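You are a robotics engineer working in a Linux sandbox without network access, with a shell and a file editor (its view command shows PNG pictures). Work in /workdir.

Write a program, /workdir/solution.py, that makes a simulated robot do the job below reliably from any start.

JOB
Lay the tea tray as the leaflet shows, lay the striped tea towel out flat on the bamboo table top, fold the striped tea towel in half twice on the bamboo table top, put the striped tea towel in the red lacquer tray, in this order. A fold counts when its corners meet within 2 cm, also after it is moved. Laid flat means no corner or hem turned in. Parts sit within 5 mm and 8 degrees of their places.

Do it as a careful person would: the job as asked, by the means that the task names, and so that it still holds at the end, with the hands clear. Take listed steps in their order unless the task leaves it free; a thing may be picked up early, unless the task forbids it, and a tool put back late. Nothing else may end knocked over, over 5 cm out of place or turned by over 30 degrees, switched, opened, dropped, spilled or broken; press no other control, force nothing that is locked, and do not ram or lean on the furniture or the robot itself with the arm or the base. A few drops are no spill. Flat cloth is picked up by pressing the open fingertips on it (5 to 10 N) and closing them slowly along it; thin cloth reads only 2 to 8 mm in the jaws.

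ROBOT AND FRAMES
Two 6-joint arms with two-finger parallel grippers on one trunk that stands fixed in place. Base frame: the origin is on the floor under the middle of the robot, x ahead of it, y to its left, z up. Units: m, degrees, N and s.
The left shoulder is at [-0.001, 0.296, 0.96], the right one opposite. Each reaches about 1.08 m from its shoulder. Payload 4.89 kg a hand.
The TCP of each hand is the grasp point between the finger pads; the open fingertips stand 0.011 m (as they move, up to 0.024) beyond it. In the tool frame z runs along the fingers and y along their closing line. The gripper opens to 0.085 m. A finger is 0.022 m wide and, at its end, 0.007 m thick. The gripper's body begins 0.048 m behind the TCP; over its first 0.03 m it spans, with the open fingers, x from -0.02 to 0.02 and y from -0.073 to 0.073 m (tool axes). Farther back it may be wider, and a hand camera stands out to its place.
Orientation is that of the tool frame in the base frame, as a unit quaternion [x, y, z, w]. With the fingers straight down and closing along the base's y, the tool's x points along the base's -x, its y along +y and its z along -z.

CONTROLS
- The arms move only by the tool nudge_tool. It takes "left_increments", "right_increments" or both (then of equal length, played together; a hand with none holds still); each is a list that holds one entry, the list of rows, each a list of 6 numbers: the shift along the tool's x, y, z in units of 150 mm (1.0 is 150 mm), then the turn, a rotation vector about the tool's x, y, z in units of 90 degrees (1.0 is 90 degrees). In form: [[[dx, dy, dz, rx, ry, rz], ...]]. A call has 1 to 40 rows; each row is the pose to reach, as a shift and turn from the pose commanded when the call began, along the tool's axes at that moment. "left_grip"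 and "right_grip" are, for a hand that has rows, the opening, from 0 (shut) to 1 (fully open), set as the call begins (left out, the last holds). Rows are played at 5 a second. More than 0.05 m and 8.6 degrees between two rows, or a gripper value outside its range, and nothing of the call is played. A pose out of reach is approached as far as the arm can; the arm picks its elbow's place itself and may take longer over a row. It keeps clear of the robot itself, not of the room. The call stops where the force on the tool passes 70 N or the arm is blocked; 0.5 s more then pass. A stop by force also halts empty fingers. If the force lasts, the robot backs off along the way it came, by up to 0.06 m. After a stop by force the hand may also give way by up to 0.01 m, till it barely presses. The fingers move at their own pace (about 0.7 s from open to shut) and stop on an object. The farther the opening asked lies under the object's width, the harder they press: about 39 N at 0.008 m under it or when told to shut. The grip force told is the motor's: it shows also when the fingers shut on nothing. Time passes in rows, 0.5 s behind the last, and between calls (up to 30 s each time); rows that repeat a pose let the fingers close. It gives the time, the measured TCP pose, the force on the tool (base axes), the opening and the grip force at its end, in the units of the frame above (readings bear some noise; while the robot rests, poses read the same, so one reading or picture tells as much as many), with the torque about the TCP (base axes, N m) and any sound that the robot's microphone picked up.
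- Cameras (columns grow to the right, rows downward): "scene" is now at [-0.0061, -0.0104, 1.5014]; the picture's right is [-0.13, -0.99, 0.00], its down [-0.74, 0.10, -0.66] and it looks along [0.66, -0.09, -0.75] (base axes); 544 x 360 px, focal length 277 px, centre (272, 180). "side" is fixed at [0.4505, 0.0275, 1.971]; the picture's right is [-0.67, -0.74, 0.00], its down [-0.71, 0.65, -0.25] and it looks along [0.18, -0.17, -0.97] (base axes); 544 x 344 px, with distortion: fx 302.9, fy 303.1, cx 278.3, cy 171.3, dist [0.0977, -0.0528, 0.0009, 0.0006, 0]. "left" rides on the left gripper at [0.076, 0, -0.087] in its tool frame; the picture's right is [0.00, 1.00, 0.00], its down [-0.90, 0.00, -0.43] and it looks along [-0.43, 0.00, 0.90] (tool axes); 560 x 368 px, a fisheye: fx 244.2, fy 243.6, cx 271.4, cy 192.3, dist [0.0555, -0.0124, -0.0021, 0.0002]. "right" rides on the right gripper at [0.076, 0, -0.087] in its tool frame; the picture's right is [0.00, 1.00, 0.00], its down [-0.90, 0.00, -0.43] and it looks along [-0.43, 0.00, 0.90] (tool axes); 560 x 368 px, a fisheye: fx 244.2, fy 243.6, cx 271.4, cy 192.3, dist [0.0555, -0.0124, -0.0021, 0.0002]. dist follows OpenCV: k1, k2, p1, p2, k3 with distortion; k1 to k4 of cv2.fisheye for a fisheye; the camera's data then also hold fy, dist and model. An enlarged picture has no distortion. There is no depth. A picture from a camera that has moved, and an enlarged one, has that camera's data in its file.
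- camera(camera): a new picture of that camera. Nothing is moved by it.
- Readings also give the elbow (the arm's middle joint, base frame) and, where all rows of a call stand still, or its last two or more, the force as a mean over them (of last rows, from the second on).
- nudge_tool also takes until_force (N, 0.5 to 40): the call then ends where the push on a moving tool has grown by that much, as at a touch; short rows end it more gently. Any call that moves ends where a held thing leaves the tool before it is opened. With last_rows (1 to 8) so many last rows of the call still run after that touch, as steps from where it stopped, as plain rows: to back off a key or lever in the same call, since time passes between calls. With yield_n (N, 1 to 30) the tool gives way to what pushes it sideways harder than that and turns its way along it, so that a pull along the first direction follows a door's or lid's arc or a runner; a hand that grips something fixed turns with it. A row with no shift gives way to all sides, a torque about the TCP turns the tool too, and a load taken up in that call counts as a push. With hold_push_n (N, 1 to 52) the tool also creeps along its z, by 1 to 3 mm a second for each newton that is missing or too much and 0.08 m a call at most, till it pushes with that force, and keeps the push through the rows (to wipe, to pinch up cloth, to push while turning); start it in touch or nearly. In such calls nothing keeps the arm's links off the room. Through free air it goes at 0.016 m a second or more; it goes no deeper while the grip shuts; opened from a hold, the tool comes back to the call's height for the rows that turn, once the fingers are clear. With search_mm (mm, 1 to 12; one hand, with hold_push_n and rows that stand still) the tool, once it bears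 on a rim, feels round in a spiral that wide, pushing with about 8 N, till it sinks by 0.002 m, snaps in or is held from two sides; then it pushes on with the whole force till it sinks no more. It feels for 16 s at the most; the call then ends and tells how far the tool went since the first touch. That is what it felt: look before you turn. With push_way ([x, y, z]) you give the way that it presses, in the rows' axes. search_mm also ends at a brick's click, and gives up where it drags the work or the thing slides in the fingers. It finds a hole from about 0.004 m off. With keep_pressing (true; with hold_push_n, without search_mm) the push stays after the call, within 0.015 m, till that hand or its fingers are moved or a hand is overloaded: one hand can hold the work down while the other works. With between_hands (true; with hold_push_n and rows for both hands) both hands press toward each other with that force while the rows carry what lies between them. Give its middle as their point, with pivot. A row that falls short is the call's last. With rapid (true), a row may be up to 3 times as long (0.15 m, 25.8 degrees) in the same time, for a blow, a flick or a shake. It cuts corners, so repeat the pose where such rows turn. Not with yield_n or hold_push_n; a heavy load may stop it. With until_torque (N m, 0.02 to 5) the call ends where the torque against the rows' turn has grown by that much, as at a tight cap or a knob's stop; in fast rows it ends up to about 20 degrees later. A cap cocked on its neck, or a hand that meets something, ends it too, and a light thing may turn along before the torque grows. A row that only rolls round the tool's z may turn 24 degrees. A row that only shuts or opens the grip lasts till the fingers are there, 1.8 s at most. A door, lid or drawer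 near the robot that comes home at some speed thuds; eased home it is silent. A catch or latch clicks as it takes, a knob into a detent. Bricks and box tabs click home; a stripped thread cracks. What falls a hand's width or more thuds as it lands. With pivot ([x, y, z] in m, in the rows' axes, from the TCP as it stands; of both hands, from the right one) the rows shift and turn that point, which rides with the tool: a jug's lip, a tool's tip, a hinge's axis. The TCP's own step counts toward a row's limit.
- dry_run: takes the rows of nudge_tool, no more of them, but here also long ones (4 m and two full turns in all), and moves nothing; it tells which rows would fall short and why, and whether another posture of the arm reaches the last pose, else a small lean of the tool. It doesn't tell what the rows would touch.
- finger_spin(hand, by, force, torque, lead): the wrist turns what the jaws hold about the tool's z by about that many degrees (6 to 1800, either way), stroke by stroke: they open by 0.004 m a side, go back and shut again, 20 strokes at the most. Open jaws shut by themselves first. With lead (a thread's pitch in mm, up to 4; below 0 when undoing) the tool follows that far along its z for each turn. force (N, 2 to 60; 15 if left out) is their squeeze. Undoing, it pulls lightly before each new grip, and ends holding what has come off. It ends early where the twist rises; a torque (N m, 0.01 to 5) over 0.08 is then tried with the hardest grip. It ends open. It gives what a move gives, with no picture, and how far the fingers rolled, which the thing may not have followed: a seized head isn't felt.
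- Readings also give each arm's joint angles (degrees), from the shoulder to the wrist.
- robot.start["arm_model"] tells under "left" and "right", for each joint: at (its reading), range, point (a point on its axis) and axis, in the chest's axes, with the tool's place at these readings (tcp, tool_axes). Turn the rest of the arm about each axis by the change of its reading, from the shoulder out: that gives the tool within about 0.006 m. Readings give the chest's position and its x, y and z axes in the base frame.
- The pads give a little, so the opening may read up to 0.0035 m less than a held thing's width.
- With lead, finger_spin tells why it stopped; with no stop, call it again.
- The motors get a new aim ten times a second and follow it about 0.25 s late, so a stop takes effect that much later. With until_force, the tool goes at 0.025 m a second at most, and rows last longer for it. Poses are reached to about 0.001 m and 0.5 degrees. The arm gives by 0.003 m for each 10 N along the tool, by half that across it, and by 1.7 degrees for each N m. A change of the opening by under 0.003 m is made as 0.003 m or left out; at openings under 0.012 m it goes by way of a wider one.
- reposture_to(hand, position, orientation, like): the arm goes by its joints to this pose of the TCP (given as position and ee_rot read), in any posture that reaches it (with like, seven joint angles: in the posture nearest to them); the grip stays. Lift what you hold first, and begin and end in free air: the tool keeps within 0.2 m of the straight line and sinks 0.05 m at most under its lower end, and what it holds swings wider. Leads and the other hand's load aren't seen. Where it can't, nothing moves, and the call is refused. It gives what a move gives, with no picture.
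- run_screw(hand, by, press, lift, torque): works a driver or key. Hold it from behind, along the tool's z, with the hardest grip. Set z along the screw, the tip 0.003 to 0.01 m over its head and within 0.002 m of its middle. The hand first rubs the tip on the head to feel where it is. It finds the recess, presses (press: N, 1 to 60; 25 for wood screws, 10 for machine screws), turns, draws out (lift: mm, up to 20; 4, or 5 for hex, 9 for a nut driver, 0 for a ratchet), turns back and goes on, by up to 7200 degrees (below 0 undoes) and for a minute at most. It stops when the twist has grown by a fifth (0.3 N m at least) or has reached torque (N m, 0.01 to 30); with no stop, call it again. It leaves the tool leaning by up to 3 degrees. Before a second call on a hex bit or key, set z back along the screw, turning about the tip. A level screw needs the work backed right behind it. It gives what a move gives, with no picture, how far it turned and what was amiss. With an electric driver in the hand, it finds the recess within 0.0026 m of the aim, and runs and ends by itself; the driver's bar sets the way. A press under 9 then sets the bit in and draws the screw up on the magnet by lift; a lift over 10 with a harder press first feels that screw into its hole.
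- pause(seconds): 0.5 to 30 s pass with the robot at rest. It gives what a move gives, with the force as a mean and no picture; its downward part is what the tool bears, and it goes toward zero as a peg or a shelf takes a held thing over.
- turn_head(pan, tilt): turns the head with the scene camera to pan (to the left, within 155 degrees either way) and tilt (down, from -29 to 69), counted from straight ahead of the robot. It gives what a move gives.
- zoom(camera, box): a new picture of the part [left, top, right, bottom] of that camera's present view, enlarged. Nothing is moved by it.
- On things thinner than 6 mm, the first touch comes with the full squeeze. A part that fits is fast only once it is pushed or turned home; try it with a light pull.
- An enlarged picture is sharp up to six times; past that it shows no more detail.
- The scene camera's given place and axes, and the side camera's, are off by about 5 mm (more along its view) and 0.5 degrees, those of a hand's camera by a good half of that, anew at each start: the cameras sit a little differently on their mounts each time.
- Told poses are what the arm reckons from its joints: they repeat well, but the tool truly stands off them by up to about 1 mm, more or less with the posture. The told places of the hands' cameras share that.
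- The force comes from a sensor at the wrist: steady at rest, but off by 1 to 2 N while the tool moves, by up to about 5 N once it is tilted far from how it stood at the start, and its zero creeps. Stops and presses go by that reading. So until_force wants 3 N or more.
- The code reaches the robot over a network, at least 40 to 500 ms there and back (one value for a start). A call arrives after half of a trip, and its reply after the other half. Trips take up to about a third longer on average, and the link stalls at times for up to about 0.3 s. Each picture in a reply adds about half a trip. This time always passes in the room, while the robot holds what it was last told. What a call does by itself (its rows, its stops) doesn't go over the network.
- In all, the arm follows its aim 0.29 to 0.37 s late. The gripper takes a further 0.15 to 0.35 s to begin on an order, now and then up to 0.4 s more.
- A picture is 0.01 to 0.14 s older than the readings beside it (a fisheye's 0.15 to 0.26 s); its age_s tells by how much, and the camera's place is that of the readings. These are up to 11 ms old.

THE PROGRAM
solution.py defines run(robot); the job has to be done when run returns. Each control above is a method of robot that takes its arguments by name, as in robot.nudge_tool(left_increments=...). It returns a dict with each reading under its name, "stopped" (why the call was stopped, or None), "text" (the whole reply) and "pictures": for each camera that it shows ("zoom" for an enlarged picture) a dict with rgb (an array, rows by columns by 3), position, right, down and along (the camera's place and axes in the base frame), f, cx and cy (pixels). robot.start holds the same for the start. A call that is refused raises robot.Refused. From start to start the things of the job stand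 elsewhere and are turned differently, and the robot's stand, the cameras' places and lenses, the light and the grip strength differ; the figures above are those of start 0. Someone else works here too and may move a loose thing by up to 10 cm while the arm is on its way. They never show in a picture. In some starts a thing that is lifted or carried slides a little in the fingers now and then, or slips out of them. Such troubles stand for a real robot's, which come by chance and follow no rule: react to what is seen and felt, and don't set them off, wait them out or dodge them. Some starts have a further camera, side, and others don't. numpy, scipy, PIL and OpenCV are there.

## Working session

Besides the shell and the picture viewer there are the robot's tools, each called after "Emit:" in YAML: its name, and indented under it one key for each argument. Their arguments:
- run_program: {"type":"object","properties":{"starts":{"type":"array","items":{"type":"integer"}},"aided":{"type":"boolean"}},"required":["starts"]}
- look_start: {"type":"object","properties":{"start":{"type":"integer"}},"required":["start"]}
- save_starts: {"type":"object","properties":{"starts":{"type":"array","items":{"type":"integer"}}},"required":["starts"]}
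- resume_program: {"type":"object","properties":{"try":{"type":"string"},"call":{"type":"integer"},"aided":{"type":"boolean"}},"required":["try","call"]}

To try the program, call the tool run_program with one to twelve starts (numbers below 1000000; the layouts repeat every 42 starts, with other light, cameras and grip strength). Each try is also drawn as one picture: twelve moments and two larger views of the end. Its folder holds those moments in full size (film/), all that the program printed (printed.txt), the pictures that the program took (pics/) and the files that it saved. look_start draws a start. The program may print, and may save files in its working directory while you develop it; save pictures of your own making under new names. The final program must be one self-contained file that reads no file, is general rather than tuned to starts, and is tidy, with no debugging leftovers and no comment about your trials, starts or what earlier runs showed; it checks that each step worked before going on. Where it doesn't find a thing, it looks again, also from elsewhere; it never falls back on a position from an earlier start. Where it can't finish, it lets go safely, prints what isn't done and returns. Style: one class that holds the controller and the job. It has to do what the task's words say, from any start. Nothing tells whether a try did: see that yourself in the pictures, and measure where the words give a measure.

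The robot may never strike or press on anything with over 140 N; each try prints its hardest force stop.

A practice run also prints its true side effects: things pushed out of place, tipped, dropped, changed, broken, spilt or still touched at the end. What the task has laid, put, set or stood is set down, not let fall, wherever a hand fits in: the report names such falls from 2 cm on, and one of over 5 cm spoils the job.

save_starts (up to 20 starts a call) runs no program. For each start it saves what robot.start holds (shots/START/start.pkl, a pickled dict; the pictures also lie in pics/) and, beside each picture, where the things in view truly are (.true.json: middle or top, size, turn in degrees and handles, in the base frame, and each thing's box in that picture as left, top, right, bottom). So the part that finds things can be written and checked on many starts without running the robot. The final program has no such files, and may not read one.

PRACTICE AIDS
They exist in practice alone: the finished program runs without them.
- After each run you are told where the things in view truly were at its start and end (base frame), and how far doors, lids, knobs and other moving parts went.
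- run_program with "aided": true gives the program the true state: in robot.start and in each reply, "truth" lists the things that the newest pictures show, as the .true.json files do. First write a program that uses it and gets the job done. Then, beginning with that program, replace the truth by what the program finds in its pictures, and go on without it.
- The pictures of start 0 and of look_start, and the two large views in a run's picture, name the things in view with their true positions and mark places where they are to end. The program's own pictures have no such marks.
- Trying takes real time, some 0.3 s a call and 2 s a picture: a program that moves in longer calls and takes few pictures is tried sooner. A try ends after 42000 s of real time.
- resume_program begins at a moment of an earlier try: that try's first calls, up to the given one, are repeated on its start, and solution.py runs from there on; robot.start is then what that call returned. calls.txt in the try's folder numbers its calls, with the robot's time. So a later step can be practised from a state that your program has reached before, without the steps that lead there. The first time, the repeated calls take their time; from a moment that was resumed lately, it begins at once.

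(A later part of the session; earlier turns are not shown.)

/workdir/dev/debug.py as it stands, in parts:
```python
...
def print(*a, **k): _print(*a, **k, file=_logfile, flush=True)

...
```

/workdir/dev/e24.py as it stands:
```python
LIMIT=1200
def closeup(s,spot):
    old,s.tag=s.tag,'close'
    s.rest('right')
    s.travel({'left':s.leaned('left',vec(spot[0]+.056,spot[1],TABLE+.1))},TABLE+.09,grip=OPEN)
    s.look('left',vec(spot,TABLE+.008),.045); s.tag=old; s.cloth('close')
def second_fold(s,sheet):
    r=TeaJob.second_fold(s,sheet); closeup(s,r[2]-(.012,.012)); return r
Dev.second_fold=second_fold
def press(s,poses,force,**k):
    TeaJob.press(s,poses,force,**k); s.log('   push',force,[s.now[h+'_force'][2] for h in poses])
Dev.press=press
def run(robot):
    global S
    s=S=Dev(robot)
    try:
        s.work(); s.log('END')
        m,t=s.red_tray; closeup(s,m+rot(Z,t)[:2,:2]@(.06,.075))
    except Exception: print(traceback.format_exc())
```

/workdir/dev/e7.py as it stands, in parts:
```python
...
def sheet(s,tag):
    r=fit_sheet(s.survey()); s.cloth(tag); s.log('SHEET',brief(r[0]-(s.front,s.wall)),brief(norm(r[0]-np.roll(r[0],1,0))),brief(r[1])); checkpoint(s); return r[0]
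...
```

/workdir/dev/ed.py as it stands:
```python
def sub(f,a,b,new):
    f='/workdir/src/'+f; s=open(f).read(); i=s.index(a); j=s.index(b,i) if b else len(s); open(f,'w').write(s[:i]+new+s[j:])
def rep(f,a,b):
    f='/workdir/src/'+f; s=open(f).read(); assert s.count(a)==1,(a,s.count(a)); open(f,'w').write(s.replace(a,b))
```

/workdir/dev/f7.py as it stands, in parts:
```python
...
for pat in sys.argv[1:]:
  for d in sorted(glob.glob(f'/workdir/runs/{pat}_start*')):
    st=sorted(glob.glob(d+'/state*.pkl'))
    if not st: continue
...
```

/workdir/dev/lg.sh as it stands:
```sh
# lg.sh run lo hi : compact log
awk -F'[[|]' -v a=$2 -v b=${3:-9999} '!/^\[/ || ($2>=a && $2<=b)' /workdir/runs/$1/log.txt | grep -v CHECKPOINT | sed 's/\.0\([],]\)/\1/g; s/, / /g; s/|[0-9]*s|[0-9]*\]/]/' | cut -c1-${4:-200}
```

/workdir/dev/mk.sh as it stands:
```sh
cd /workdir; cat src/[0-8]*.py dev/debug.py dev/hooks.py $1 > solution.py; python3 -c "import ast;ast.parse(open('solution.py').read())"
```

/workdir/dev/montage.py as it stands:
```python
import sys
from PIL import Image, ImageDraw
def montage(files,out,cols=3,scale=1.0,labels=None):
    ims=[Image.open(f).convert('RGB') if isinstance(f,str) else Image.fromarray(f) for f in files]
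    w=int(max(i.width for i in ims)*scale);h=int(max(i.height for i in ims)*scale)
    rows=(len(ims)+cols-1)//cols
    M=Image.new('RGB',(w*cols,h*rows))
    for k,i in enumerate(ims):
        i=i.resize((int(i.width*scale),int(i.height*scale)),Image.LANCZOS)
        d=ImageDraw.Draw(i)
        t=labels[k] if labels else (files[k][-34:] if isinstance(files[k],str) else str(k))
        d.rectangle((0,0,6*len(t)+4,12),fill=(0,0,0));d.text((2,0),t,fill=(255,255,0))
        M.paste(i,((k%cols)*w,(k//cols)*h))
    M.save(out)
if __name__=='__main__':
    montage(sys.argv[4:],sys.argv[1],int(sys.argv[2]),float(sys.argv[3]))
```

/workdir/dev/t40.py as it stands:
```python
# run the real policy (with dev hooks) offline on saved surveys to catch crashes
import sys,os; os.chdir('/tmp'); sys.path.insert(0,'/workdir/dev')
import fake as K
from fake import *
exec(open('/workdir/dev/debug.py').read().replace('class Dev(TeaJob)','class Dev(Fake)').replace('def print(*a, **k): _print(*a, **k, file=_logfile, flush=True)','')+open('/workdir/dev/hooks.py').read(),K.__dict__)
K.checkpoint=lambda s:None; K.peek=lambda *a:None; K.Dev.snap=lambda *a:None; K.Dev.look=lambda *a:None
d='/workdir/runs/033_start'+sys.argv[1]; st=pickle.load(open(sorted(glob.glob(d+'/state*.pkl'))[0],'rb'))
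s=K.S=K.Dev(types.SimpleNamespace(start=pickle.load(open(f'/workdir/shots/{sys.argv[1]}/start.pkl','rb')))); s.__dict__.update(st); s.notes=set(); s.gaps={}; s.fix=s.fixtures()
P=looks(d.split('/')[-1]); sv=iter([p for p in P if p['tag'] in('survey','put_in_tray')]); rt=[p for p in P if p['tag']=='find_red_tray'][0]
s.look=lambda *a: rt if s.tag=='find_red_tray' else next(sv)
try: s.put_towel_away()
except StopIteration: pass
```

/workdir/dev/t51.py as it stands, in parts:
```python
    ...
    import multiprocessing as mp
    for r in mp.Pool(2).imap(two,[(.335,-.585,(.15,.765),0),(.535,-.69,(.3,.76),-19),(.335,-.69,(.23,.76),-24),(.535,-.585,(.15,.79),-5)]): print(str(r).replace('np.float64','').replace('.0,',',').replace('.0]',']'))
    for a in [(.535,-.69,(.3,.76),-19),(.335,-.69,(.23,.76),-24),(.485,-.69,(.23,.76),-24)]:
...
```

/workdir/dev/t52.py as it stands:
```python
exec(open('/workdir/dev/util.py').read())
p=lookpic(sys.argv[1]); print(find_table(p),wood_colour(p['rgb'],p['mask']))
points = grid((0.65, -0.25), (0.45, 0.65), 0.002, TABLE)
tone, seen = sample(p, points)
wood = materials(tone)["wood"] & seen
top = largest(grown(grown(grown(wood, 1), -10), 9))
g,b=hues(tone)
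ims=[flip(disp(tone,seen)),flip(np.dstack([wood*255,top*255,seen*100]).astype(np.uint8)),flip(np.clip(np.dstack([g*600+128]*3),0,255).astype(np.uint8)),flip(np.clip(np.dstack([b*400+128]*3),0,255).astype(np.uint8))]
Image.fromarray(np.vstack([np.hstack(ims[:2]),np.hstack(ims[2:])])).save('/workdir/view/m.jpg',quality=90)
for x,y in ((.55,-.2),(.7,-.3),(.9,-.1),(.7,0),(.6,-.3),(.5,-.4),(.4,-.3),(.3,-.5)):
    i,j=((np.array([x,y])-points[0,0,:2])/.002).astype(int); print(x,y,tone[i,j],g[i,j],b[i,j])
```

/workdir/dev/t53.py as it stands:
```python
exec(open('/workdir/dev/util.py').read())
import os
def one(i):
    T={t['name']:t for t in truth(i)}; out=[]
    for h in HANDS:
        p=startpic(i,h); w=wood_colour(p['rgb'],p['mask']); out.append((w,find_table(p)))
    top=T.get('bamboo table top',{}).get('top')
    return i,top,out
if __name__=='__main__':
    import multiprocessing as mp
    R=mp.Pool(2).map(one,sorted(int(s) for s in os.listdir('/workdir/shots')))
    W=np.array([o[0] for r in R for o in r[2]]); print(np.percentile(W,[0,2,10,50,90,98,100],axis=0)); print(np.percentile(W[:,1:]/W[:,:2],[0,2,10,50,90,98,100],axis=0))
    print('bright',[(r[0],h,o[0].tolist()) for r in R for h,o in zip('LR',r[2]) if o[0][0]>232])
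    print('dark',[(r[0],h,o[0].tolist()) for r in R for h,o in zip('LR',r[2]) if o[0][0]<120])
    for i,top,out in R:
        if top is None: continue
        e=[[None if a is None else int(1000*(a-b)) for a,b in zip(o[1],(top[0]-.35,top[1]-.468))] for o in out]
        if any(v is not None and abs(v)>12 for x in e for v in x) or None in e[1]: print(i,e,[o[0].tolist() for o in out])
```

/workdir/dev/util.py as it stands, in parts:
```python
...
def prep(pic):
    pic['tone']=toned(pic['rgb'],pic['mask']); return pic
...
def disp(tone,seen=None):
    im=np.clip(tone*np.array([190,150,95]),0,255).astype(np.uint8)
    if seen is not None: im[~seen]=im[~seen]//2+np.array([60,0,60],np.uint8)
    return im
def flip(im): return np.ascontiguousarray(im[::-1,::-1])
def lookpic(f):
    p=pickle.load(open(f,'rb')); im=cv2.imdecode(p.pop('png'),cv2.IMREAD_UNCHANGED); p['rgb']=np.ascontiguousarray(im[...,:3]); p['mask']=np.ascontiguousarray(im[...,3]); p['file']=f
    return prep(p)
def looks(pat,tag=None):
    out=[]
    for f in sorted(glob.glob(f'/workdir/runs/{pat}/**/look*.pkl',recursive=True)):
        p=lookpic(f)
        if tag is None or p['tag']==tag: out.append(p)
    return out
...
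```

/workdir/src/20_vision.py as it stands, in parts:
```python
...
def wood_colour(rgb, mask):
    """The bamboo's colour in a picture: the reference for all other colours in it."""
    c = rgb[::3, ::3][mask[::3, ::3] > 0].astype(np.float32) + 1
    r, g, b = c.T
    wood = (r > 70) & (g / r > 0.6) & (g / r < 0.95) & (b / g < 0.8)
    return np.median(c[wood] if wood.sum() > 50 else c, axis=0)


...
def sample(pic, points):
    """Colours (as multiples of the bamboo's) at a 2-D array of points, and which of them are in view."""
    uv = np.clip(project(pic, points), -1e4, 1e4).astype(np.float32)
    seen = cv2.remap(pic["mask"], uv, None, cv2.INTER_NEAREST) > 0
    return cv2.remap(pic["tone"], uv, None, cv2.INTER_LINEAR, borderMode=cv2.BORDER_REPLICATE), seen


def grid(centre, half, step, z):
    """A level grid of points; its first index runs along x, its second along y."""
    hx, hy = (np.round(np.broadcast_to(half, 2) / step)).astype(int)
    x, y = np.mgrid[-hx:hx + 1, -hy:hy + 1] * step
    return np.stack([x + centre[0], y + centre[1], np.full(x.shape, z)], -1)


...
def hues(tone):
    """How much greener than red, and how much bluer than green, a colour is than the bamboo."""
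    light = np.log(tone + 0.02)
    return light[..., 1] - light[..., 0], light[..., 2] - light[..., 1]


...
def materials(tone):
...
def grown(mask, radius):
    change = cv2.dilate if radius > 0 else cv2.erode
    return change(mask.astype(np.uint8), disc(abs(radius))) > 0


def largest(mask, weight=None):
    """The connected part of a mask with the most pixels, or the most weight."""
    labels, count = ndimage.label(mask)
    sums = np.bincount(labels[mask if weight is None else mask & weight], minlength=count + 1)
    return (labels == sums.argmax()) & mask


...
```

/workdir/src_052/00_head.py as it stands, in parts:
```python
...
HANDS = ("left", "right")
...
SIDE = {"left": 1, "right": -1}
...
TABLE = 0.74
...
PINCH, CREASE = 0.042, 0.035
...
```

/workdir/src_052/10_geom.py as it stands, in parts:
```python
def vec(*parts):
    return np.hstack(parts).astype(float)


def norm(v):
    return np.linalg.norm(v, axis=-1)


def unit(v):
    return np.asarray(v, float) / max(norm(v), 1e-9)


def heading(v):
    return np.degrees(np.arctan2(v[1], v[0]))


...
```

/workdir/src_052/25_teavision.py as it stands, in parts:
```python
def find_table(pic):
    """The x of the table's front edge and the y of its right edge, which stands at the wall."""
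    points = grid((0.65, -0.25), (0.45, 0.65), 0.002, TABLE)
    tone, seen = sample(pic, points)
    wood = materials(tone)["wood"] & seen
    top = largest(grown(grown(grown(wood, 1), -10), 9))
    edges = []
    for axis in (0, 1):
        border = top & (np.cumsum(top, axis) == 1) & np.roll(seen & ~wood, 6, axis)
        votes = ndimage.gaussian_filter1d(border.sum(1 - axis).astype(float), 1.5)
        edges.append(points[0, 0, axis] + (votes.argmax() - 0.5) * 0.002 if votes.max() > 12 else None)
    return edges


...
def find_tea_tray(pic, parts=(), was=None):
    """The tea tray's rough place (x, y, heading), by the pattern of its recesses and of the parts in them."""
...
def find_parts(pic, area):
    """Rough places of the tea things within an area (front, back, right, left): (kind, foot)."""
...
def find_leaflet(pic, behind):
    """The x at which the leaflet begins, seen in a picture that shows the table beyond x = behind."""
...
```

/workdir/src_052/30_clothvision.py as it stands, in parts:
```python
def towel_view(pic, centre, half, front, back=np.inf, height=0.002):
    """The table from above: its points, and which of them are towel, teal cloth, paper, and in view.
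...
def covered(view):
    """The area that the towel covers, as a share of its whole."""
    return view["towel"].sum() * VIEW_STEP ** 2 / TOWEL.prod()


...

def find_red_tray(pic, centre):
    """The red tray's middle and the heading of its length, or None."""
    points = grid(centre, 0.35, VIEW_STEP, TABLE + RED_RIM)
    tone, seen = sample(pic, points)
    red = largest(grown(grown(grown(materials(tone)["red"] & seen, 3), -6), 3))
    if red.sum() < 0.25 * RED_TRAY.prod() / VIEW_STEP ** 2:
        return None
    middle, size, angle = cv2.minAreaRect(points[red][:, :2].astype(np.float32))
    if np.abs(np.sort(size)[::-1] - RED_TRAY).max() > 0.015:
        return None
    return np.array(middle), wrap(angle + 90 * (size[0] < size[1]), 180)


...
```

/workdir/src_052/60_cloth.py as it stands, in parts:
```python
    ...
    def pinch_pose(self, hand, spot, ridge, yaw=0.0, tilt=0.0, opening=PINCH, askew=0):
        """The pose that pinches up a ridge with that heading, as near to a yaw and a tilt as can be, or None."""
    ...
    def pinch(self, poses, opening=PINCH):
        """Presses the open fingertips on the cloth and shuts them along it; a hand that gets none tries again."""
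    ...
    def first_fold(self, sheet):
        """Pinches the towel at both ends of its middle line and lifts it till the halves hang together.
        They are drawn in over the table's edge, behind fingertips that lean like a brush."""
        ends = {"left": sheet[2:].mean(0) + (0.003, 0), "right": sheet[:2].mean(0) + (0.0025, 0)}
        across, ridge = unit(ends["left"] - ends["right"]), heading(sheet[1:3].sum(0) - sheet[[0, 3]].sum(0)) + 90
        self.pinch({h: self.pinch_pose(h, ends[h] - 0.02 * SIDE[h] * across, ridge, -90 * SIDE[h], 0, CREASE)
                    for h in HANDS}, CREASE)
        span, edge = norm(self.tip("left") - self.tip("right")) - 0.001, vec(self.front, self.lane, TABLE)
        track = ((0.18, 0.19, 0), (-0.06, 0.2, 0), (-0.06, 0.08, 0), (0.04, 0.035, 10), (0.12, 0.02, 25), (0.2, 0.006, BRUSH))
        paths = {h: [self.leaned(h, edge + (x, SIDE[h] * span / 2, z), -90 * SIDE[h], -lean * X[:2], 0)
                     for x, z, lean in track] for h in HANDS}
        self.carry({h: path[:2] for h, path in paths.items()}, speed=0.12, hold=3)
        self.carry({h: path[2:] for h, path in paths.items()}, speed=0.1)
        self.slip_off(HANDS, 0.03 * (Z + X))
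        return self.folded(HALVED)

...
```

```bash
cd /workdir; cat > dev/t54.py <<'EOF'
# vision under simulated overexposure
exec(open('/workdir/dev/util.py').read())
import os,collections
def bright(p,R,warm=1.0):
    q=dict(p); w=wood_colour(p['rgb'],p['mask']); g=R/w[0]*np.array([1,warm,warm**2])
    q['rgb']=np.clip(p['rgb']*g,0,255).astype(np.uint8); return prep(q)
VAR=[(245,1),(262,1),(250,.94)]
def one(d):
    fs=sorted(glob.glob(d+'/look*.pkl')); st=sorted(glob.glob(d+'/state*.pkl')); out=[]
    if not st: return d,out
    S=pickle.load(open(st[0],'rb')); F,W=S['front'],S['wall']
    P=[lookpic(f) for f in fs[:2]]
    f=lambda e:[None if a is None else int(1000*(a-b)) for a,b in zip(e,(F,W))]
    for k,p in enumerate(P):
        r=[f(find_table(q)) for q in [p]+[bright(p,*v) for v in VAR]]
        if any(v is None or abs(v)>9 for x in r for v in x): out.append(('table',k,r))
    p=P[1]; r=[]
    for q in [p]+[bright(p,*v) for v in VAR]:
        t=find_tea_tray(q); r.append((t is not None,''.join(k[0] for k,_ in find_parts(q,vec(F,S['back']-.02,W,W+.9))),round(find_leaflet(q,S['tray'][0]+.07)-S['back'],2)))
    if len(set(r))>1: out.append(('parts',r))
    n=0
    for fn in fs:
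        p=pickle.load(open(fn,'rb'))
        if p['tag']=='survey' and n<3:
            n+=1; p=lookpic(fn); r=[round(covered(towel_view(q,vec(F+.2,S['lane']+.03),.31,F,S['back'])),3) for q in [p]+[bright(p,*v) for v in VAR]]
            if np.ptp(r)>.012: out.append((fn[-7:-4],r))
        elif p['tag']=='find_red_tray':
            p=lookpic(fn); r=[find_red_tray(q,vec(F+.22,W+.68)) for q in [p]+[bright(p,*v) for v in VAR]]
            if r[0] and any(x is None or norm(x[0]-r[0][0])>.003 for x in r): out.append(('red',fn[-7:-4],[x and round(1000*norm(x[0]-r[0][0])) for x in r]))
    return d,out
if __name__=='__main__':
    import multiprocessing as mp
    D=[d for pat in sys.argv[1:] for d in sorted(glob.glob(f'/workdir/runs/{pat}_start*'))]
    for d,out in mp.Pool(2).imap(one,D):
        if out: print(d[14:],str(out).replace('np.float64',''))
EOF
time python3 dev/t54.py 053 052 051 | cut -c1-600
```

```text
053_start42 [('parts', [(True, 'tlllllcccc', (0.0)), (True, 'tlllllcccc', (0.0)), (True, 'tllllccccc', (0.0)), (True, 'tlllllcccc', (0.0))])]
053_start43 [('parts', [(True, 'tllcccc', (0.0)), (True, 'tllccccc', (-0.0)), (True, 'tllccccc', (-0.0)), (True, 'tllcccc', (-0.0))])]
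053_start44 [('parts', [(True, 'tlccc', (-0.0)), (True, 'tlccc', (-0.0)), (True, 'tlcccc', (-0.0)), (True, 'tlccc', (-0.0))])]
053_start46 [('parts', [(True, 'tllcccc', (-0.0)), (True, 'tllccccc', (0.0)), (True, 'tllccc', (0.04)), (True, 'tllccccc', (-0.0))])]
053_start47 [('parts', [(True, 'tllccc', (0.0)), (True, 'tlccccc', (0.0)), (True, 'tlllcccc', (0.0)), (True, 'tlcccc', (0.0))]), ('183', [(0.873), (0.873), (0.874), (0.862)])]
053_start52 [('parts', [(True, 'tlccc', (0.0)), (True, 'tlccc', (0.0)), (True, 'tlcccccc', (0.0)), (True, 'tlccc', (0.0))])]
053_start56 [('parts', [(True, 'tllccc', (0.0)), (True, 'tllccccc', (0.0)), (True, 'tllccccc', (0.0)), (True, 'tllcccc', (0.0))])]
053_start57 [('parts', [(True, 'tlccc', (-0.0)), (True, 'tlccc', (-0.0)), (True, 'tlcccc', (-0.0)), (True, 'tlccc', (-0.0))])]
053_start59 [('parts', [(True, 'tlccc', (0.0)), (True, 'tllcccc', (0.0)), (True, 'tllcccc', (0.0)), (True, 'tllccc', (0.0))])]
053_start60 [('parts', [(True, 'tllccccc', (0.0)), (True, 'tllccccc', (0.0)), (True, 'tllccccc', (0.0)), (True, 'tllcccccc', (0.0))])]
052_start11 [('parts', [(True, 'tllccccc', (-0.0)), (True, 'tllcccccc', (-0.0)), (True, 'tllccccccc', (-0.0)), (True, 'tllccccc', (-0.0))])]
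052_start12 [('parts', [(True, 'tllccc', (-0.0)), (True, 'tllcccc', (-0.0)), (True, 'tllccccc', (-0.0)), (True, 'tllcccc', (-0.0))])]
052_start13 [('parts', [(True, 'tllccc', (-0.0)), (True, 'tllccc', (-0.0)), (True, 'tllccccc', (-0.0)), (True, 'tllccccc', (-0.0))])]
052_start18 [('parts', [(True, 'tllcccc', (0.0)), (True, 'tllcccc', (0.0)), (True, 'tllccccc', (0.0)), (True, 'tllcccc', (0.0))])]
052_start23 [('table', 1, [[0, 4], [-2, 4], [383, 4], [-2, 4]]), ('parts', [(True, 'tllccc', (-0.0)), (True, 'tllcccc', (-0.0)), (True, 'tllcccc', (-0.0)), (True, 'tllccc', (-0.0))])]
052_start27 [('parts', [(True, 'tllccc', (0.0)), (True, 'tllccc', (0.0)), (True, 'tllcccc', (0.0)), (True, 'tllccc', (0.0))])]
052_start31 [('parts', [(True, 'tlcccc', (-0.0)), (True, 'tlcccc', (-0.0)), (True, 'tlccccc', (-0.0)), (True, 'tlcccc', (-0.0))])]
052_start6 [('parts', [(True, 'tllcccc', (-0.0)), (True, 'tllccccc', (-0.0)), (True, 'tllccccc', (-0.0)), (True, 'tllccccc', (-0.0))])]
052_start7 [('parts', [(True, 'tllcccc', (0.0)), (True, 'tllccccc', (0.0)), (True, 'tllccccc', (0.0)), (True, 'tllcccc', (0.0))])]
052_start8 [('parts', [(True, 'tlllccc', (-0.0)), (True, 'tllllccc', (-0.0)), (True, 'tllllcccc', (-0.0)), (True, 'tllllccc', (-0.0))])]
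052_start9 [('parts', [(True, 'tllccccc', (0.0)), (True, 'tllccccc', (0.0)), (True, 'tllcccc', (0.0)), (True, 'tllcccc', (0.0))])]
051_start23 [('table', 0, [[-2, None], [-2, None], [216, None], [-2, None]]), ('table', 1, [[-2, None], [-2, None], [-2, None], [-2, None]])]
real	0m34.502s
user	1m1.747s
sys	0m5.375s
```

```bash
cd /workdir; ls runs/051_start23/ | head -20; head -c 600 runs/051_start23/log.txt; cat runs/051_start23/calls.txt | head -12 | cut -c1-150; python3 dev/t52.py $(ls runs/051_start23/look*.pkl | head -1) | head -1
```

```text
calls.txt
film
film.png
log.txt
look168.pkl
look178.pkl
look188.pkl
look197.pkl
look198.pkl
look200.pkl
look205.pkl
look215.pkl
look225.pkl
look227.pkl
look237.pkl
look240.pkl
look241.pkl
look246.pkl
pics
printed.txt
[168|383s|2] TOWEL check1 [[39, 625, 1], [41, 616, 10], [39, 320, 3], [37, 328, 1]] 0.51 0.75 [0.022, 0.0848]
[168|383s|2] SHEET True ([177.0, 295.0, 178.0, 307.0], 0.0015, [3.0, 2.0, 1.0, 4.0]) area 1.022
[168|383s|2] CHECKPOINT 168 
[172|394s|11]    push 7 1.8 [-0.7, 1.1, 0.8] [-0.15, -0.1, 0.03] [20.0359, -0.0399, 0.2256]
[173|399s|27]    push 7 1.3 [-0.8, -1.6, 5.7] [0.04, -0.05, 0.05] [-78.5546, 0.1774, -0.1451]
[178|411s|39] TOWEL check1 [[330, 581, 1], [322, 580, 10], [29, 611, 3], [36, 611, 1]] 0.51 0.75 [0.0848, 0.0848]
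[178|411s|39] SHEET True ([296.0, 176.0, 305.0, 176.0], 0.0023, [1 2.6 s nudge_tool
2 3.9 s nudge_tool
3 4.1 s camera
4 6.2 s nudge_tool
5 6.4 s camera
6 10.5 s nudge_tool
7 10.7 s zoom
8 14.3 s nudge_tool
9 14.6 s zoom
10 18.2 s nudge_tool
11 18.4 s zoom
12 22.0 s nudge_tool
[np.float64(0.48500000000000004), None] [194. 165. 122.]
```

View /workdir/view/m.jpg

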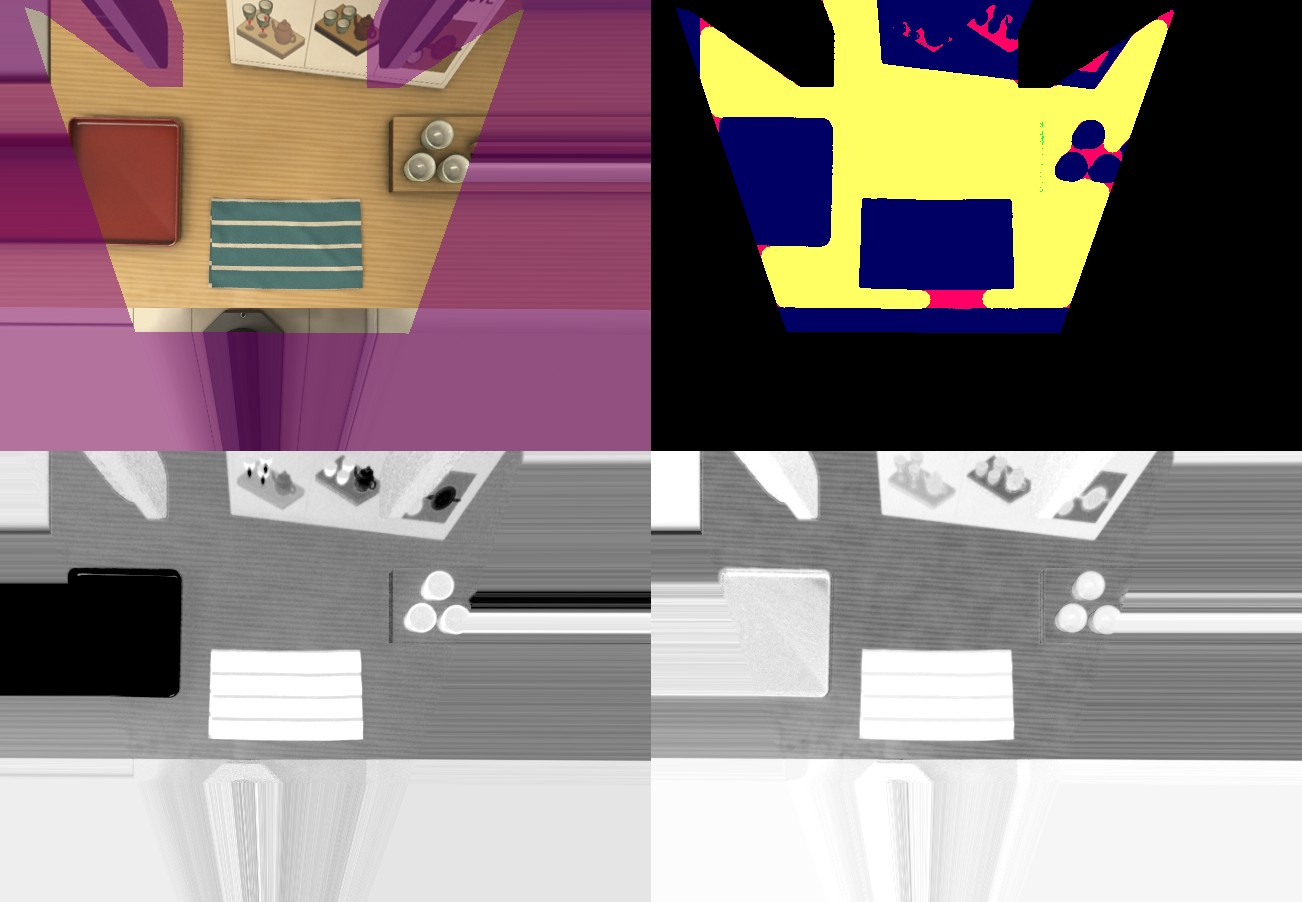

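```bash
cd /workdir; cat > dev/t55.py <<'EOF'
exec(open('/workdir/dev/t54.py').read().split('def one')[0])
def one(d):
    try: P=[lookpic(d+f'/look00{k}.pkl') for k in (3,5)]
    except Exception: return d,None
    r=[[find_table(q) for q in (p,bright(p,250),bright(p,258))] for p in P]
    r=np.array(r,float); ref=np.nanmedian(r.reshape(-1,2),0); return d,np.round(1000*(r-ref))
if __name__=='__main__':
    import multiprocessing as mp
    D={d.split('start')[-1]:d for d in sorted(glob.glob('/workdir/runs/0[2-5]*_start*')) if os.path.exists(d+'/look005.pkl')}; print(len(D))
    for d,out in mp.Pool(2).imap(one,D.values()):
        if out is None or not (np.abs(out)<8).all(): print(d[14:],out is not None and out.tolist())
EOF
time python3 dev/t55.py | cut -c1-300; sed -n 66,125p src/50_tea.py
```

```text
44
049_start19 [[[0.0, 1.0], [0.0, 1.0], [0.0, 1.0]], [[0.0, -1.0], [0.0, -1.0], [282.0, -1.0]]]
052_start23 [[[-1.0, 0.0], [-1.0, 0.0], [1.0, 0.0]], [[1.0, 0.0], [-1.0, 0.0], [385.0, 0.0]]]
053_start61 [[[0.0, 1.0], [0.0, 1.0], [0.0, 1.0]], [[nan, -1.0], [nan, -1.0], [nan, -1.0]]]

    def loose_parts(self, pic):
        """The parts that aren't seated, each with its foot on the table, on the tray or in a recess."""
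        parts = []
        for kind, foot in self.sightings(pic):
            sunk = raised(pic, foot, RECESS_FLOOR)
            if norm(on_tray(self.tray, RECESSES, RECESS_FLOOR) - sunk).min() < 0.006:
                foot = sunk
            elif self.over_tea_tray(sunk):
                foot = raised(pic, foot, TRAY_TOP)
            if all(norm((foot - seat)[:2]) > 0.02 for seat in self.seated.values()):
                parts.append((kind, foot))
        return parts

    def over_tea_tray(self, points):
        return (np.abs((points[..., :2] - self.tray[:2]) @ rot(Z, self.tray[2])[:2, :2]) < TRAY_HALF).all(-1)

    def fixtures(self, loose=()):
        """How high the tea tray, the leaflet, the seated parts and some loose ones stand."""
        points = map_points()
        layers = [TRAY_TOP * self.over_tea_tray(points), np.clip(2 * (points[..., 0] - self.back), 0, 0.3)]
        for kind, foot in [*loose, *((PLACES[slot][0], foot) for slot, foot in self.seated.items())]:
            top = foot[2] - TABLE + PARTS[kind]["height"]
            layers.append(top * (norm(points[..., :2] - foot[:2]) < PARTS[kind]["radius"]))
        for middle, radius in teapot_limbs(self.seated[0], self.tray[2]) if 0 in self.seated else []:
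            layers.append((middle[2] + radius - TABLE) * (norm(points[..., :2] - middle[:2]) < radius))
        return TABLE + np.max(layers, axis=0)

    def height_map(self, pic, without):
        """How high things stand on the table, leaving out the part whose foot is given."""
        points = map_points()
        tone, seen = sample(pic, points)
        made = materials(tone)
        teal = grown(made["teal"] & seen & (points[..., 0] > self.front), -1)
        cloth = grown(teal, 6) & ~made["wood"]
        heap = cloth * np.minimum(0.015 + MAP_STEP * ndimage.distance_transform_edt(cloth), 0.08)
        lacquer = 0.02 * grown(grown(made["red"] & seen, -16), 18)
        loose = [part for part in self.loose_parts(pic) if norm(part[1][:2] - without[:2]) > 0.02]
        return np.maximum(self.fixtures(loose), TABLE + np.maximum(heap, lacquer))

    # ---------------------------------------------------------------- the tea tray

    def lay_tea_tray(self):
        """Brings each part to its place, again and again till it is seen to sit there."""
        misses = 0
        for _ in range(30):
            wide = self.overview(misses // 2)
            rough = find_tea_tray(wide, self.sightings(wide), self.tray)
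            astray = len(self.seated) == len(PLACES) and self.loose_parts(wide)
            if misses or astray or rough is None or tray_shift(rough, self.tray) > 0.009:
                self.inspect_tray(self.tray if rough is None else rough)
            slot = min(set(range(len(PLACES))) - set(self.seated), default=None)
            if slot is None:
                return
            misses = 0 if self.set_part(slot, wide, misses) else misses + 1
            if misses > 8:
                break
        raise RuntimeError(f"the {PLACES[slot][0]} could not be set in its place")

    def set_part(self, slot, wide, attempt):
real	0m4.182s
user	0m6.626s
sys	0m1.437s
```

```bash
cd /workdir; cat > dev/t52.py <<'EOF'
exec(open('/workdir/dev/t54.py').read().split('def one')[0])
rows=[]
for a in sys.argv[1:]:
    f,R=a.split(':'); p=lookpic(f); p=bright(p,float(R)) if float(R) else p; print(find_table(p),wood_colour(p['rgb'],p['mask']))
    points = grid((0.65, -0.25), (0.45, 0.65), 0.002, TABLE)
    tone, seen = sample(p, points)
    wood = materials(tone)["wood"] & seen
    top = largest(grown(grown(grown(wood, 1), -10), 9))
    g,b=hues(tone)
    rows.append(np.hstack([flip(disp(tone,seen)),flip(np.dstack([wood*255,top*255,seen*100]).astype(np.uint8)),flip(np.clip(np.dstack([b*400+100]*3),0,255).astype(np.uint8))]))
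im=Image.fromarray(np.vstack(rows)); im.resize((im.width*2//3,im.height*2//3)).save('/workdir/view/m.jpg',quality=90)
EOF
python3 dev/t52.py runs/049_start19/look005.pkl:258 runs/052_start23/look005.pkl:258 runs/053_start61/look003.pkl:0
```

```text
[np.float64(0.7630000000000001), np.float64(-0.639)] [248. 209. 148.]
[np.float64(0.869), np.float64(-0.639)] [248. 209. 154.]
[np.float64(0.48500000000000004), np.float64(-0.637)] [243. 198. 139.]
```

View /workdir/view/m.jpg

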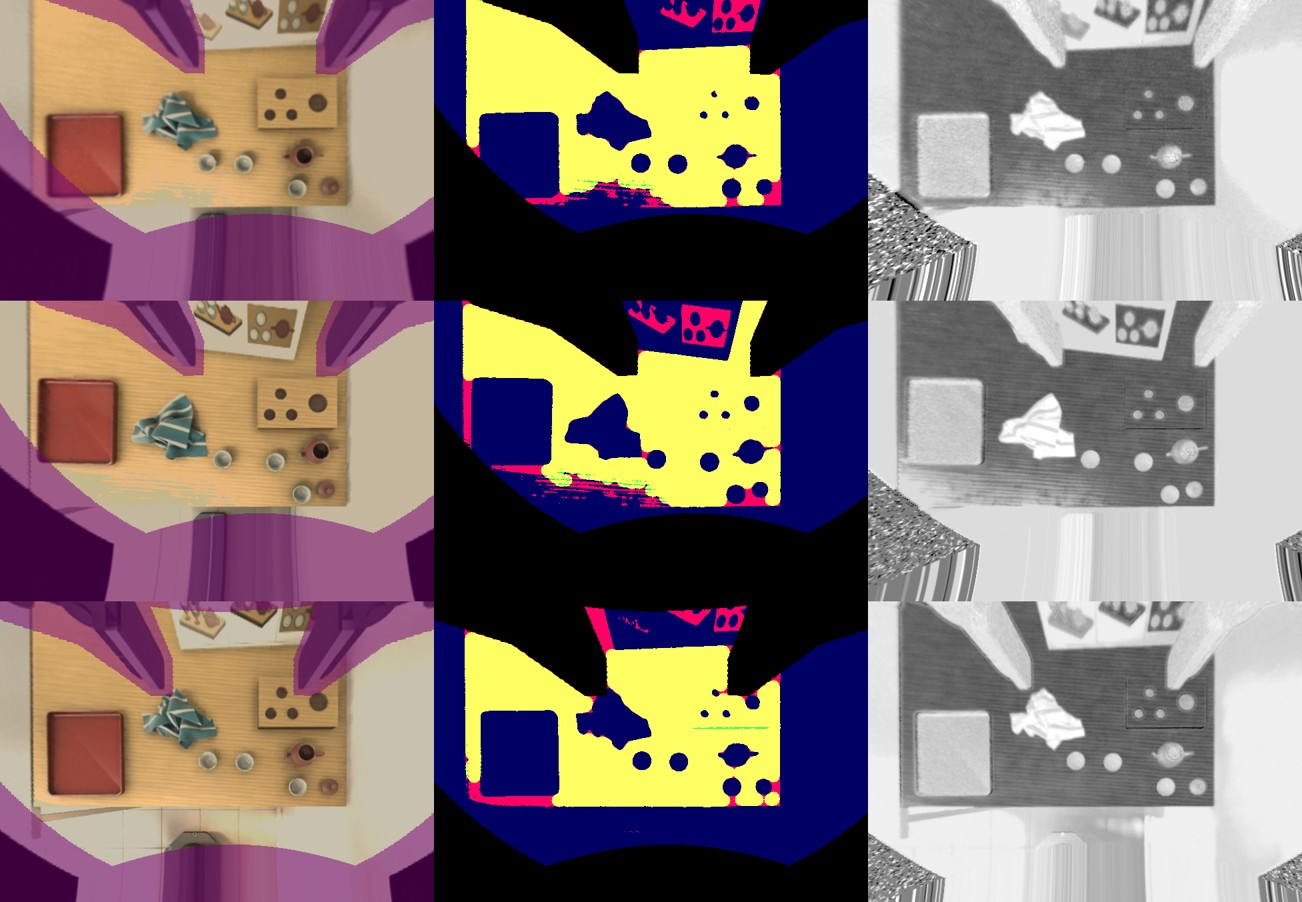

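```bash
cd /workdir/dev; cat > p_tmp.py <<'EOF'
from ed import *
rep('25_teavision.py','''    wood = materials(tone)["wood"] & seen
    top = largest(grown(grown(grown(wood, 1), -10), 9))''','''    made = materials(tone)
    top = largest(grown(grown(grown(made["wood"] & seen, 1), -10), 9))''')
rep('25_teavision.py','''np.roll(seen & ~wood, 6, axis)''','''np.roll(seen & ~made["wood"] & ~grown(made["red"], 2), 6, axis)''')
EOF
python3 p_tmp.py; cd ..; sed -i 's/bright(p,258)/bright(p,258),bright(p,266)/' dev/t55.py; python3 dev/t55.py | cut -c1-300; python3 dev/t53.py | tail -n +17 | grep -v None | head; sed -n 125,200p src/50_tea.py
```

```text
44
053_start61 [[[0.0, 1.0], [0.0, 1.0], [0.0, 1.0], [2.0, 1.0]], [[nan, -1.0], [nan, -1.0], [nan, -1.0], [nan, -1.0]]]
15 [[1, 21], [-1, -4]] [[183.0, 150.0, 100.0], [180.0, 149.0, 102.0]]
89 [[-3, 13], [-7, -3]] [[209.0, 173.0, 119.0], [211.0, 169.0, 116.0]]
138 [[5, 15], [1, 1]] [[181.0, 150.0, 103.0], [180.0, 153.0, 108.0]]
153 [[-5, -13], [-7, -3]] [[187.0, 151.0, 103.0], [202.0, 169.0, 117.0]]
171 [[3, 13], [3, -3]] [[224.0, 186.0, 128.0], [199.0, 157.0, 106.0]]
174 [[-1, 15], [-5, 3]] [[182.0, 149.0, 102.0], [208.0, 176.0, 124.0]]
177 [[5, 15], [-3, 0]] [[196.0, 159.0, 109.0], [196.0, 162.0, 112.0]]
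190 [[3, -14], [-5, -4]] [[153.0, 125.0, 82.0], [161.0, 133.0, 89.0]]
    def set_part(self, slot, wide, attempt):
        try:
            found = self.locate(slot, wide, attempt)
            return found and self.transfer(slot, *found) and self.sits(slot)
        except RuntimeError as trouble:
            print(f"Taking the {PLACES[slot][0]} anew: {trouble}.")
            self.put_part_down()
            return False

    def put_part_down(self):
        """Lowers whatever the right hand holds till it stands, and lets go."""
        if self.now["right_gripper_force"] > 5:
            self.go("right", self.shifted("right", -0.2 * Z), speed=0.025, until_force=3.5)
            self.set_grip(["right"], self.opening("right") + GRIP_PLAY, hold=3)

    def inspect_tray(self, rough):
        """Measures anew where the tea tray stands, and which parts sit in their places on it."""
        pics = [self.view_tray(rough, yaw) for yaw in (-20, 60)]
        marks, recesses = {}, {}
        for pic in pics:
            recesses.update(find_recesses(pic, rough))
            for slot, (kind, recess, _) in enumerate(PLACES):
                foot = measure_part(pic, kind, place_of(rough, slot), 0.008)
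                if foot is not None:
                    marks[recess] = foot
        marks = recesses if len(recesses) > 1 else {**marks, **recesses}
        if len(marks) > 1 and tray_shift(fit_tray(rough, marks), self.tray) > (0.001 if marks is recesses else 0.004):
            self.tray = fit_tray(rough, marks)
        self.seated = {}
        for slot in range(len(PLACES)):
            any(self.sits(slot, pic) for pic in pics)

    def place(self, slot):
        return self.seated[0] + LID_SEAT * Z if slot == 1 and 0 in self.seated else place_of(self.tray, slot)

    def locate(self, slot, wide, attempt):
        """A loose part for a place: its foot, its spout's heading if it has one, and the things round it."""
        kind = PLACES[slot][0]
        wanted = sum(k == kind and s not in self.seated for s, (k, _, _) in enumerate(PLACES))
        loose = [foot for k, foot in self.loose_parts(wide) if k == kind][:wanted + attempt]
        for rough in sorted(loose, key=lambda foot: norm(foot[:2] - self.tray[:2])) + [self.place(slot)]:
            spot = vec(rough[0] + 0.02, max(rough[1], self.wall + 0.12), TRAVEL)
            self.travel({"right": self.leaned("right", spot)}, grip=OPEN)
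            near = self.look("right", rough + 0.02 * Z, 0.1)
            foot = measure_part(near, kind, rough, 0.02)
            if foot is not None:
                heights = self.height_map(wide, foot)
                return foot, self.spout_heading(near, foot) if kind == "teapot" else None, heights
        return None

    def spout_heading(self, pic, foot):
        """Where spout and handle look too much alike, a view from their side tells them apart."""
        spout, lead = find_spout([pic], foot)
        if lead < 40:
            yaw = wrap(spout + 90, 180)
            spot = vec(foot[:2] - 0.04 * towards(yaw), TRAVEL)
            self.travel({"right": self.leaned("right", np.maximum(spot, (0, self.wall + 0.13, 0)), yaw)})
            spout, _ = find_spout([pic, self.look("right", foot + 0.03 * Z, 0.1)], foot)
        return spout

    def sits(self, slot, pic=None):
        """Tells whether a part is seen in its place, and notes it."""
        kind, place = PLACES[slot][0], self.place(slot)
        pic = pic or self.look("right", place + 0.02 * Z, 0.08)
        foot, play = measure_part(pic, kind, place, 0.008), max(PARTS[kind]["play"], 0.0036)
        if foot is None and kind == "teapot":
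            lid, play = find_knob(pic, place + LID_SEAT * Z, 0.01), 2 * play
            foot = None if lid is None else lid - LID_SEAT * Z
        if foot is None or norm(foot - place) > play:
            return False
        if kind == "teapot" and abs(wrap(find_spout([pic], foot)[0] - self.tray[2], 180)) > 5.5:
            return False
        self.seated[slot] = foot
        return True

    def plan_transfer(self, kind, foot, spout, heights, place, turn):
```

```bash
cd /workdir/dev; cat > p_tmp.py <<'EOF'
from ed import *
rep('60_cloth.py','''        across, ridge = unit(ends["left"] - ends["right"]), heading(sheet[1:3].sum(0) - sheet[[0, 3]].sum(0)) + 90
        self.pinch({h: self.pinch_pose(h, ends[h] - 0.02 * SIDE[h] * across, ridge, -90 * SIDE[h], 0, CREASE)
                    for h in HANDS}, CREASE)''','''        ridge = unit(ends["left"] - ends["right"])
        self.pinch({h: self.pinch_pose(h, ends[h] - 0.02 * SIDE[h] * ridge, heading(ridge), -90 * SIDE[h], 0, CREASE)
                    for h in HANDS}, CREASE)''')
EOF
python3 p_tmp.py; cd ..; cat dev/t42.py | head -20; python3 dev/t42.py 053_47 150 300 4; sh dev/lg.sh 053_start47 200 290 170 | grep -v "push\|CHECKP\|find_red"
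```

```text
exec(open('/workdir/dev/util.py').read())
ims=[];names=[]
d='/workdir/runs/'+sys.argv[1].replace('_','_start')
s=pickle.load(open(sorted(glob.glob(d+'/state*.pkl'))[0],'rb')); F=s['front']
lo,hi=(int(a) for a in sys.argv[2:4])
for f in sorted(glob.glob(d+'/look*.pkl')):
    n=int(f[-7:-4])
    if not lo<=n<=hi: continue
    p=lookpic(f)
    if p.get('tag')!='survey': continue
    pts=grid(vec(F+.23,s['lane']+.03),(.27,.28),.002,TABLE)
    uv=project(p,pts).astype(np.float32); im=cv2.remap(p['rgb'],uv,None,cv2.INTER_LINEAR).copy()
    i=int((s['back']-pts[0,0,0])/.002); im[i,::3]=(255,0,0)
    if 'striped tea towel' in p['truth']:
        for c in p['truth']['striped tea towel'][0]['own_corners']:
            cv2.circle(im,tuple(np.round((np.array(c[:2])-pts[0,0,:2])/.002).astype(int)[::-1].tolist()),3,(255,0,255),1)
    ims.append(im[::-1,::-1].copy()); names.append('%d'%n)
montage(ims,'view/m.jpg',int(sys.argv[4]) if len(sys.argv)>4 else 5,1.0,names)
[203] lay_flat [{'left': -90 'right': 90.0}] -> None
[206] TOWEL check0 [[42 591 1] [376 544 1] [368 269 8] [20 299 6]] 0.99 0.751 [0 0.0853]
[206] SHEET True ([354 292 356 299] 0.0035 [2 0 13 4]) area 0.999
[214] stroke_out [[[0.5450000166893005 -0.39010000228881836] [0.8981999754905701 -0.41679999232292175] [0.9186999797821045 -0.12600000202655792] [0.5638999938964844 -0.09
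[217] TOWEL check0 [[42 591 1] [378 542 1] [368 269 8] [20 299 6]] 0.99 0.752 [0 0.0853]
[217] SHEET True ([354 291 358 299] 0.003 [3 1 14 4]) area 0.999
[221] pinch {'left': [0.5952 -0.113 0.7649 -95.5942 -0 -0] 'right': [0.5758 -0.3756 0.7649 85.4539 0 0]}  [0.0043 0.0027]
[221] take_edge [{'left': [[0.5671 -0.0922] [-0.0975 -0.9952] [0.9952 -0.0975]] 'right': [[0.5445 -0.3911] [0.0793 0.9969] [0.9969 -0.0793]]}] -> {'left': -90 'right': 90
[223] TOWEL carry [[96 582 353] [71 559 72] [129 292 64] [87 308 358]] 0.12 1.12 [0.0024 0.0027]
[225] TOWEL carry [[90 590 361] [95 569 74] [99 293 65] [90 298 358]] 0.09 1.123 [0.0024 0.0027]
[225] hang_taut [[0.631 -0.2415 1.11] 0.268 {'left': -90 'right': 90.0}] -> 0.2601
[227] TOWEL carry [[340 587 4] [65 581 11] [52 296 1] [335 299 6]] 0.85 0.77 [0.0024 0.0027]
[229] draw_over_edge [{'left': -90 'right': 90.0}] -> None
[232] TOWEL check0 [[349 590 20] [65 581 11] [53 296 1] [347 305 14]] 0.91 0.764 [0.05 0.0853]
[232] SHEET False ([328 286 314 300] 0.0021 [7 1 6 10]) area 0.899
[236] pinch {'left': [0.6093 -0.1119 0.7649 -91.8114 -0 -0] 'right': [0.6061 -0.3728 0.7649 91.6599 -0 0]}  [0.0035 0.0035]
[236] take_edge [{'left': [[0.5799 -0.093] [-0.0316 -0.9995] [0.9995 -0.0316]] 'right': [[0.5766 -0.3917] [-0.029 0.9996] [0.9996 0.029]]}] -> {'left': -90 'right': 90.0}
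[238] TOWEL carry [[247 593 53] [248 569 357] [251 304 356] [225 305 47]] 0.12 1.114 [0.0027 0.0027]
[240] TOWEL carry [[265 597 59] [248 580 362] [249 296 359] [249 308 49]] 0.05 1.119 [0.0027 0.0027]
[240] hang_taut [[0.781 -0.2415 1.1] 0.268 {'left': -90 'right': 90.0}] -> 0.2591
[242] TOWEL carry [[404 599 61] [379 577 361] [379 297 357] [380 311 48]] 0.07 1.118 [0.0027 0.0027]
[244] TOWEL carry [[302 595 12] [-10 578 18] [-8 300 16] [303 302 1]] 0.88 0.772 [0.0027 0.0027]
[252] lay_flat [{'left': -90 'right': 90.0}] -> None
[255] TOWEL check0 [[369 594 10] [28 573 8] [26 289 1] [376 303 1]] 1.0 0.75 [0 0.0853]
[255] SHEET True ([355 293 357 299] 0.0016 [5 2 1 11]) area 1.004
[263] stroke_out [[[0.5465999841690063 -0.39800000190734863] [0.9013000130653381 -0.3813000023365021] [0.8948000073432922 -0.08829999715089798] [0.5382999777793884 -0.098
[271] stroke_out [[[0.5465999841690063 -0.39800000190734863] [0.9013000130653381 -0.3813000023365021] [0.8948000073432922 -0.08829999715089798] [0.5382999777793884 -0.098
[274] TOWEL check0 [[370 594 10] [19 581 10] [25 290 1] [377 303 1]] 1.0 0.75 [0 0.0853]
[274] SHEET True ([355 292 357 300] 0.0019 [4 2 1 4]) area 1.005
[278] pinch {'left': [0.7208 -0.1137 0.7658 -87.9593 0 -0] 'right': [0.7259 -0.3698 0.7658 92.0407 -0 0]}  [0.0024 0.0027]
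[280] TOWEL carry [[-34 587 38] [-61 573 37] [-45 282 59] [-42 296 36]] 0.11 0.949 [0.0024 0.0024]
[282] TOWEL carry [[39 593 1] [44 574 12] [57 282 1] [35 297 6]] 0.49 0.767 [0.0024 0.0024]
[284] TOWEL laid [[39 593 1] [44 574 12] [57 282 1] [35 297 6]] 0.49 0.766 [0.0024 0.0024]
[284]    tips [[200 570 12] [199 316 10]] [[-0.4 0.3 0.8] [0.4 0.3 0.1]]
[289] TOWEL check1 [[39 593 1] [43 574 12] [57 282 1] [35 297 6]] 0.52 0.753 [0.0224 0.0853]
[289] SHEET False ([179 299 180 317] 0.0022 [18 1 1 5]) area 1.048
Taking the towel anew: the fold came out uneven.
[289] put_towel_down [] -> None
Traceback (most recent call last):
  File "solution.py" line 1867 in run
    s.work(); s.log('END')
    ~~~~~~^^
  File "solution.py" line 1718 in work
    step()
    ~~~~^^
  File "solution.py" line 1704 in put_towel_away
    return self.put_in_tray(self.second_fold(self.first_fold(self.spread_towel(lying))))
                                                             ~~~~~~~~~~~~~~~~~^^^^^^^
  File "solution.py" line 1389 in spread_towel
    sheet = lies_as(view TOWEL 0.012 0.035)
  File "solution.py" line 1838 in lies_as
    if time.time()-S.t0>LIMIT and size.prod()>.1: raise KeyError('time')
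                                                  ^^^^^^^^^^^^^^^^^^^^^^
KeyError: 'time'
```

View /workdir/view/m.jpg

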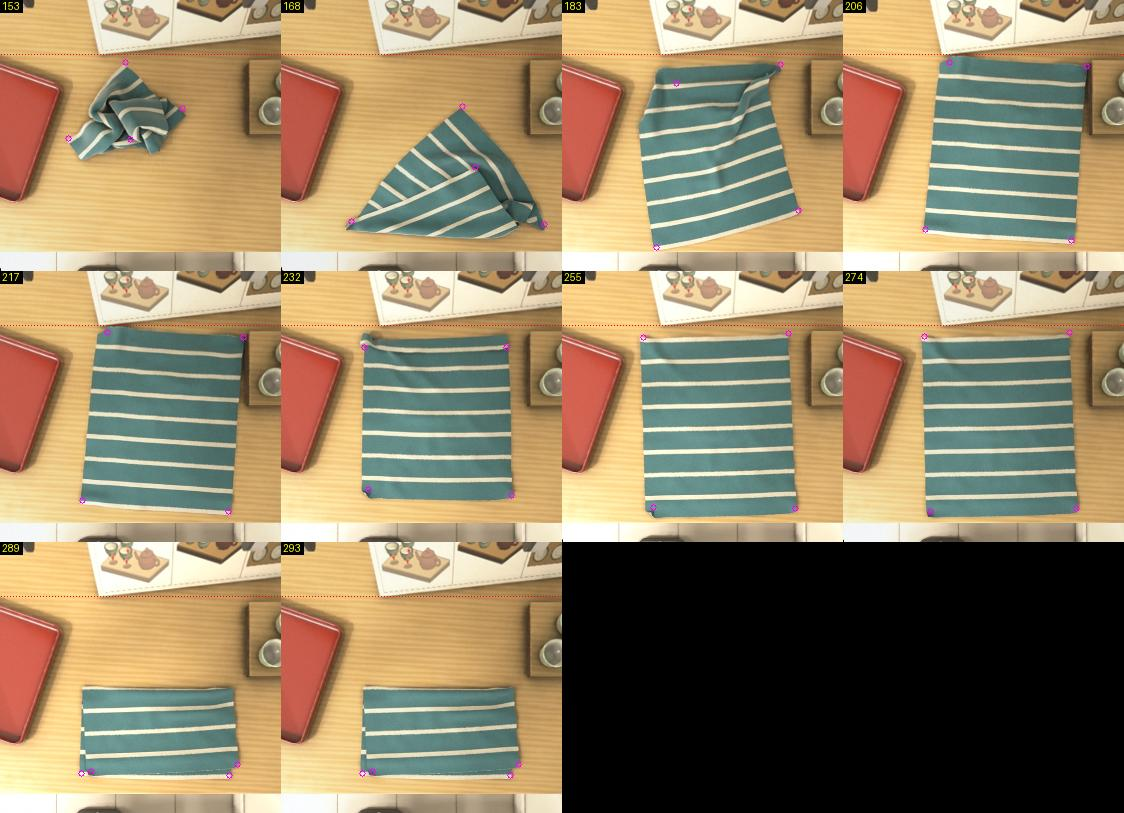

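```bash
cd /workdir; sed 's/^LIMIT=1200/LIMIT=5400/' dev/e24.py > dev/e25.py; (cd dev; python3 t32.py | cut -c1-60); sh dev/mk.sh dev/e25.py; python3 dev/t40.py 29 | tail -1 | cut -c1-100
```

```text
((0.335, -0.585, (0.15, 0.765), 0), None, set(), {('room', '
((0.535, -0.69, (0.3, 0.76), -19), None, set(), {('room', 'r
((0.335, -0.69, (0.23, 0.76), -24), None, set(), {('room', '
((0.535, -0.585, (0.15, 0.79), -5), None, set(), {('room', '
((0.38, -0.585, (0.31, 0.8), 18), None, set(), {('room', 'ri
((0.38, -0.64, (0.14, 0.75), 2), None, set(), {('room', 'rig
((0.485, -0.64, (0.3, 0.76), -3), None, set(), {('room', 'ri
((0.535, -0.635, (0.3, 0.8), 18), None, set(), {('room', 'ri
[113|0s|10] put_towel_down [] -> None
```

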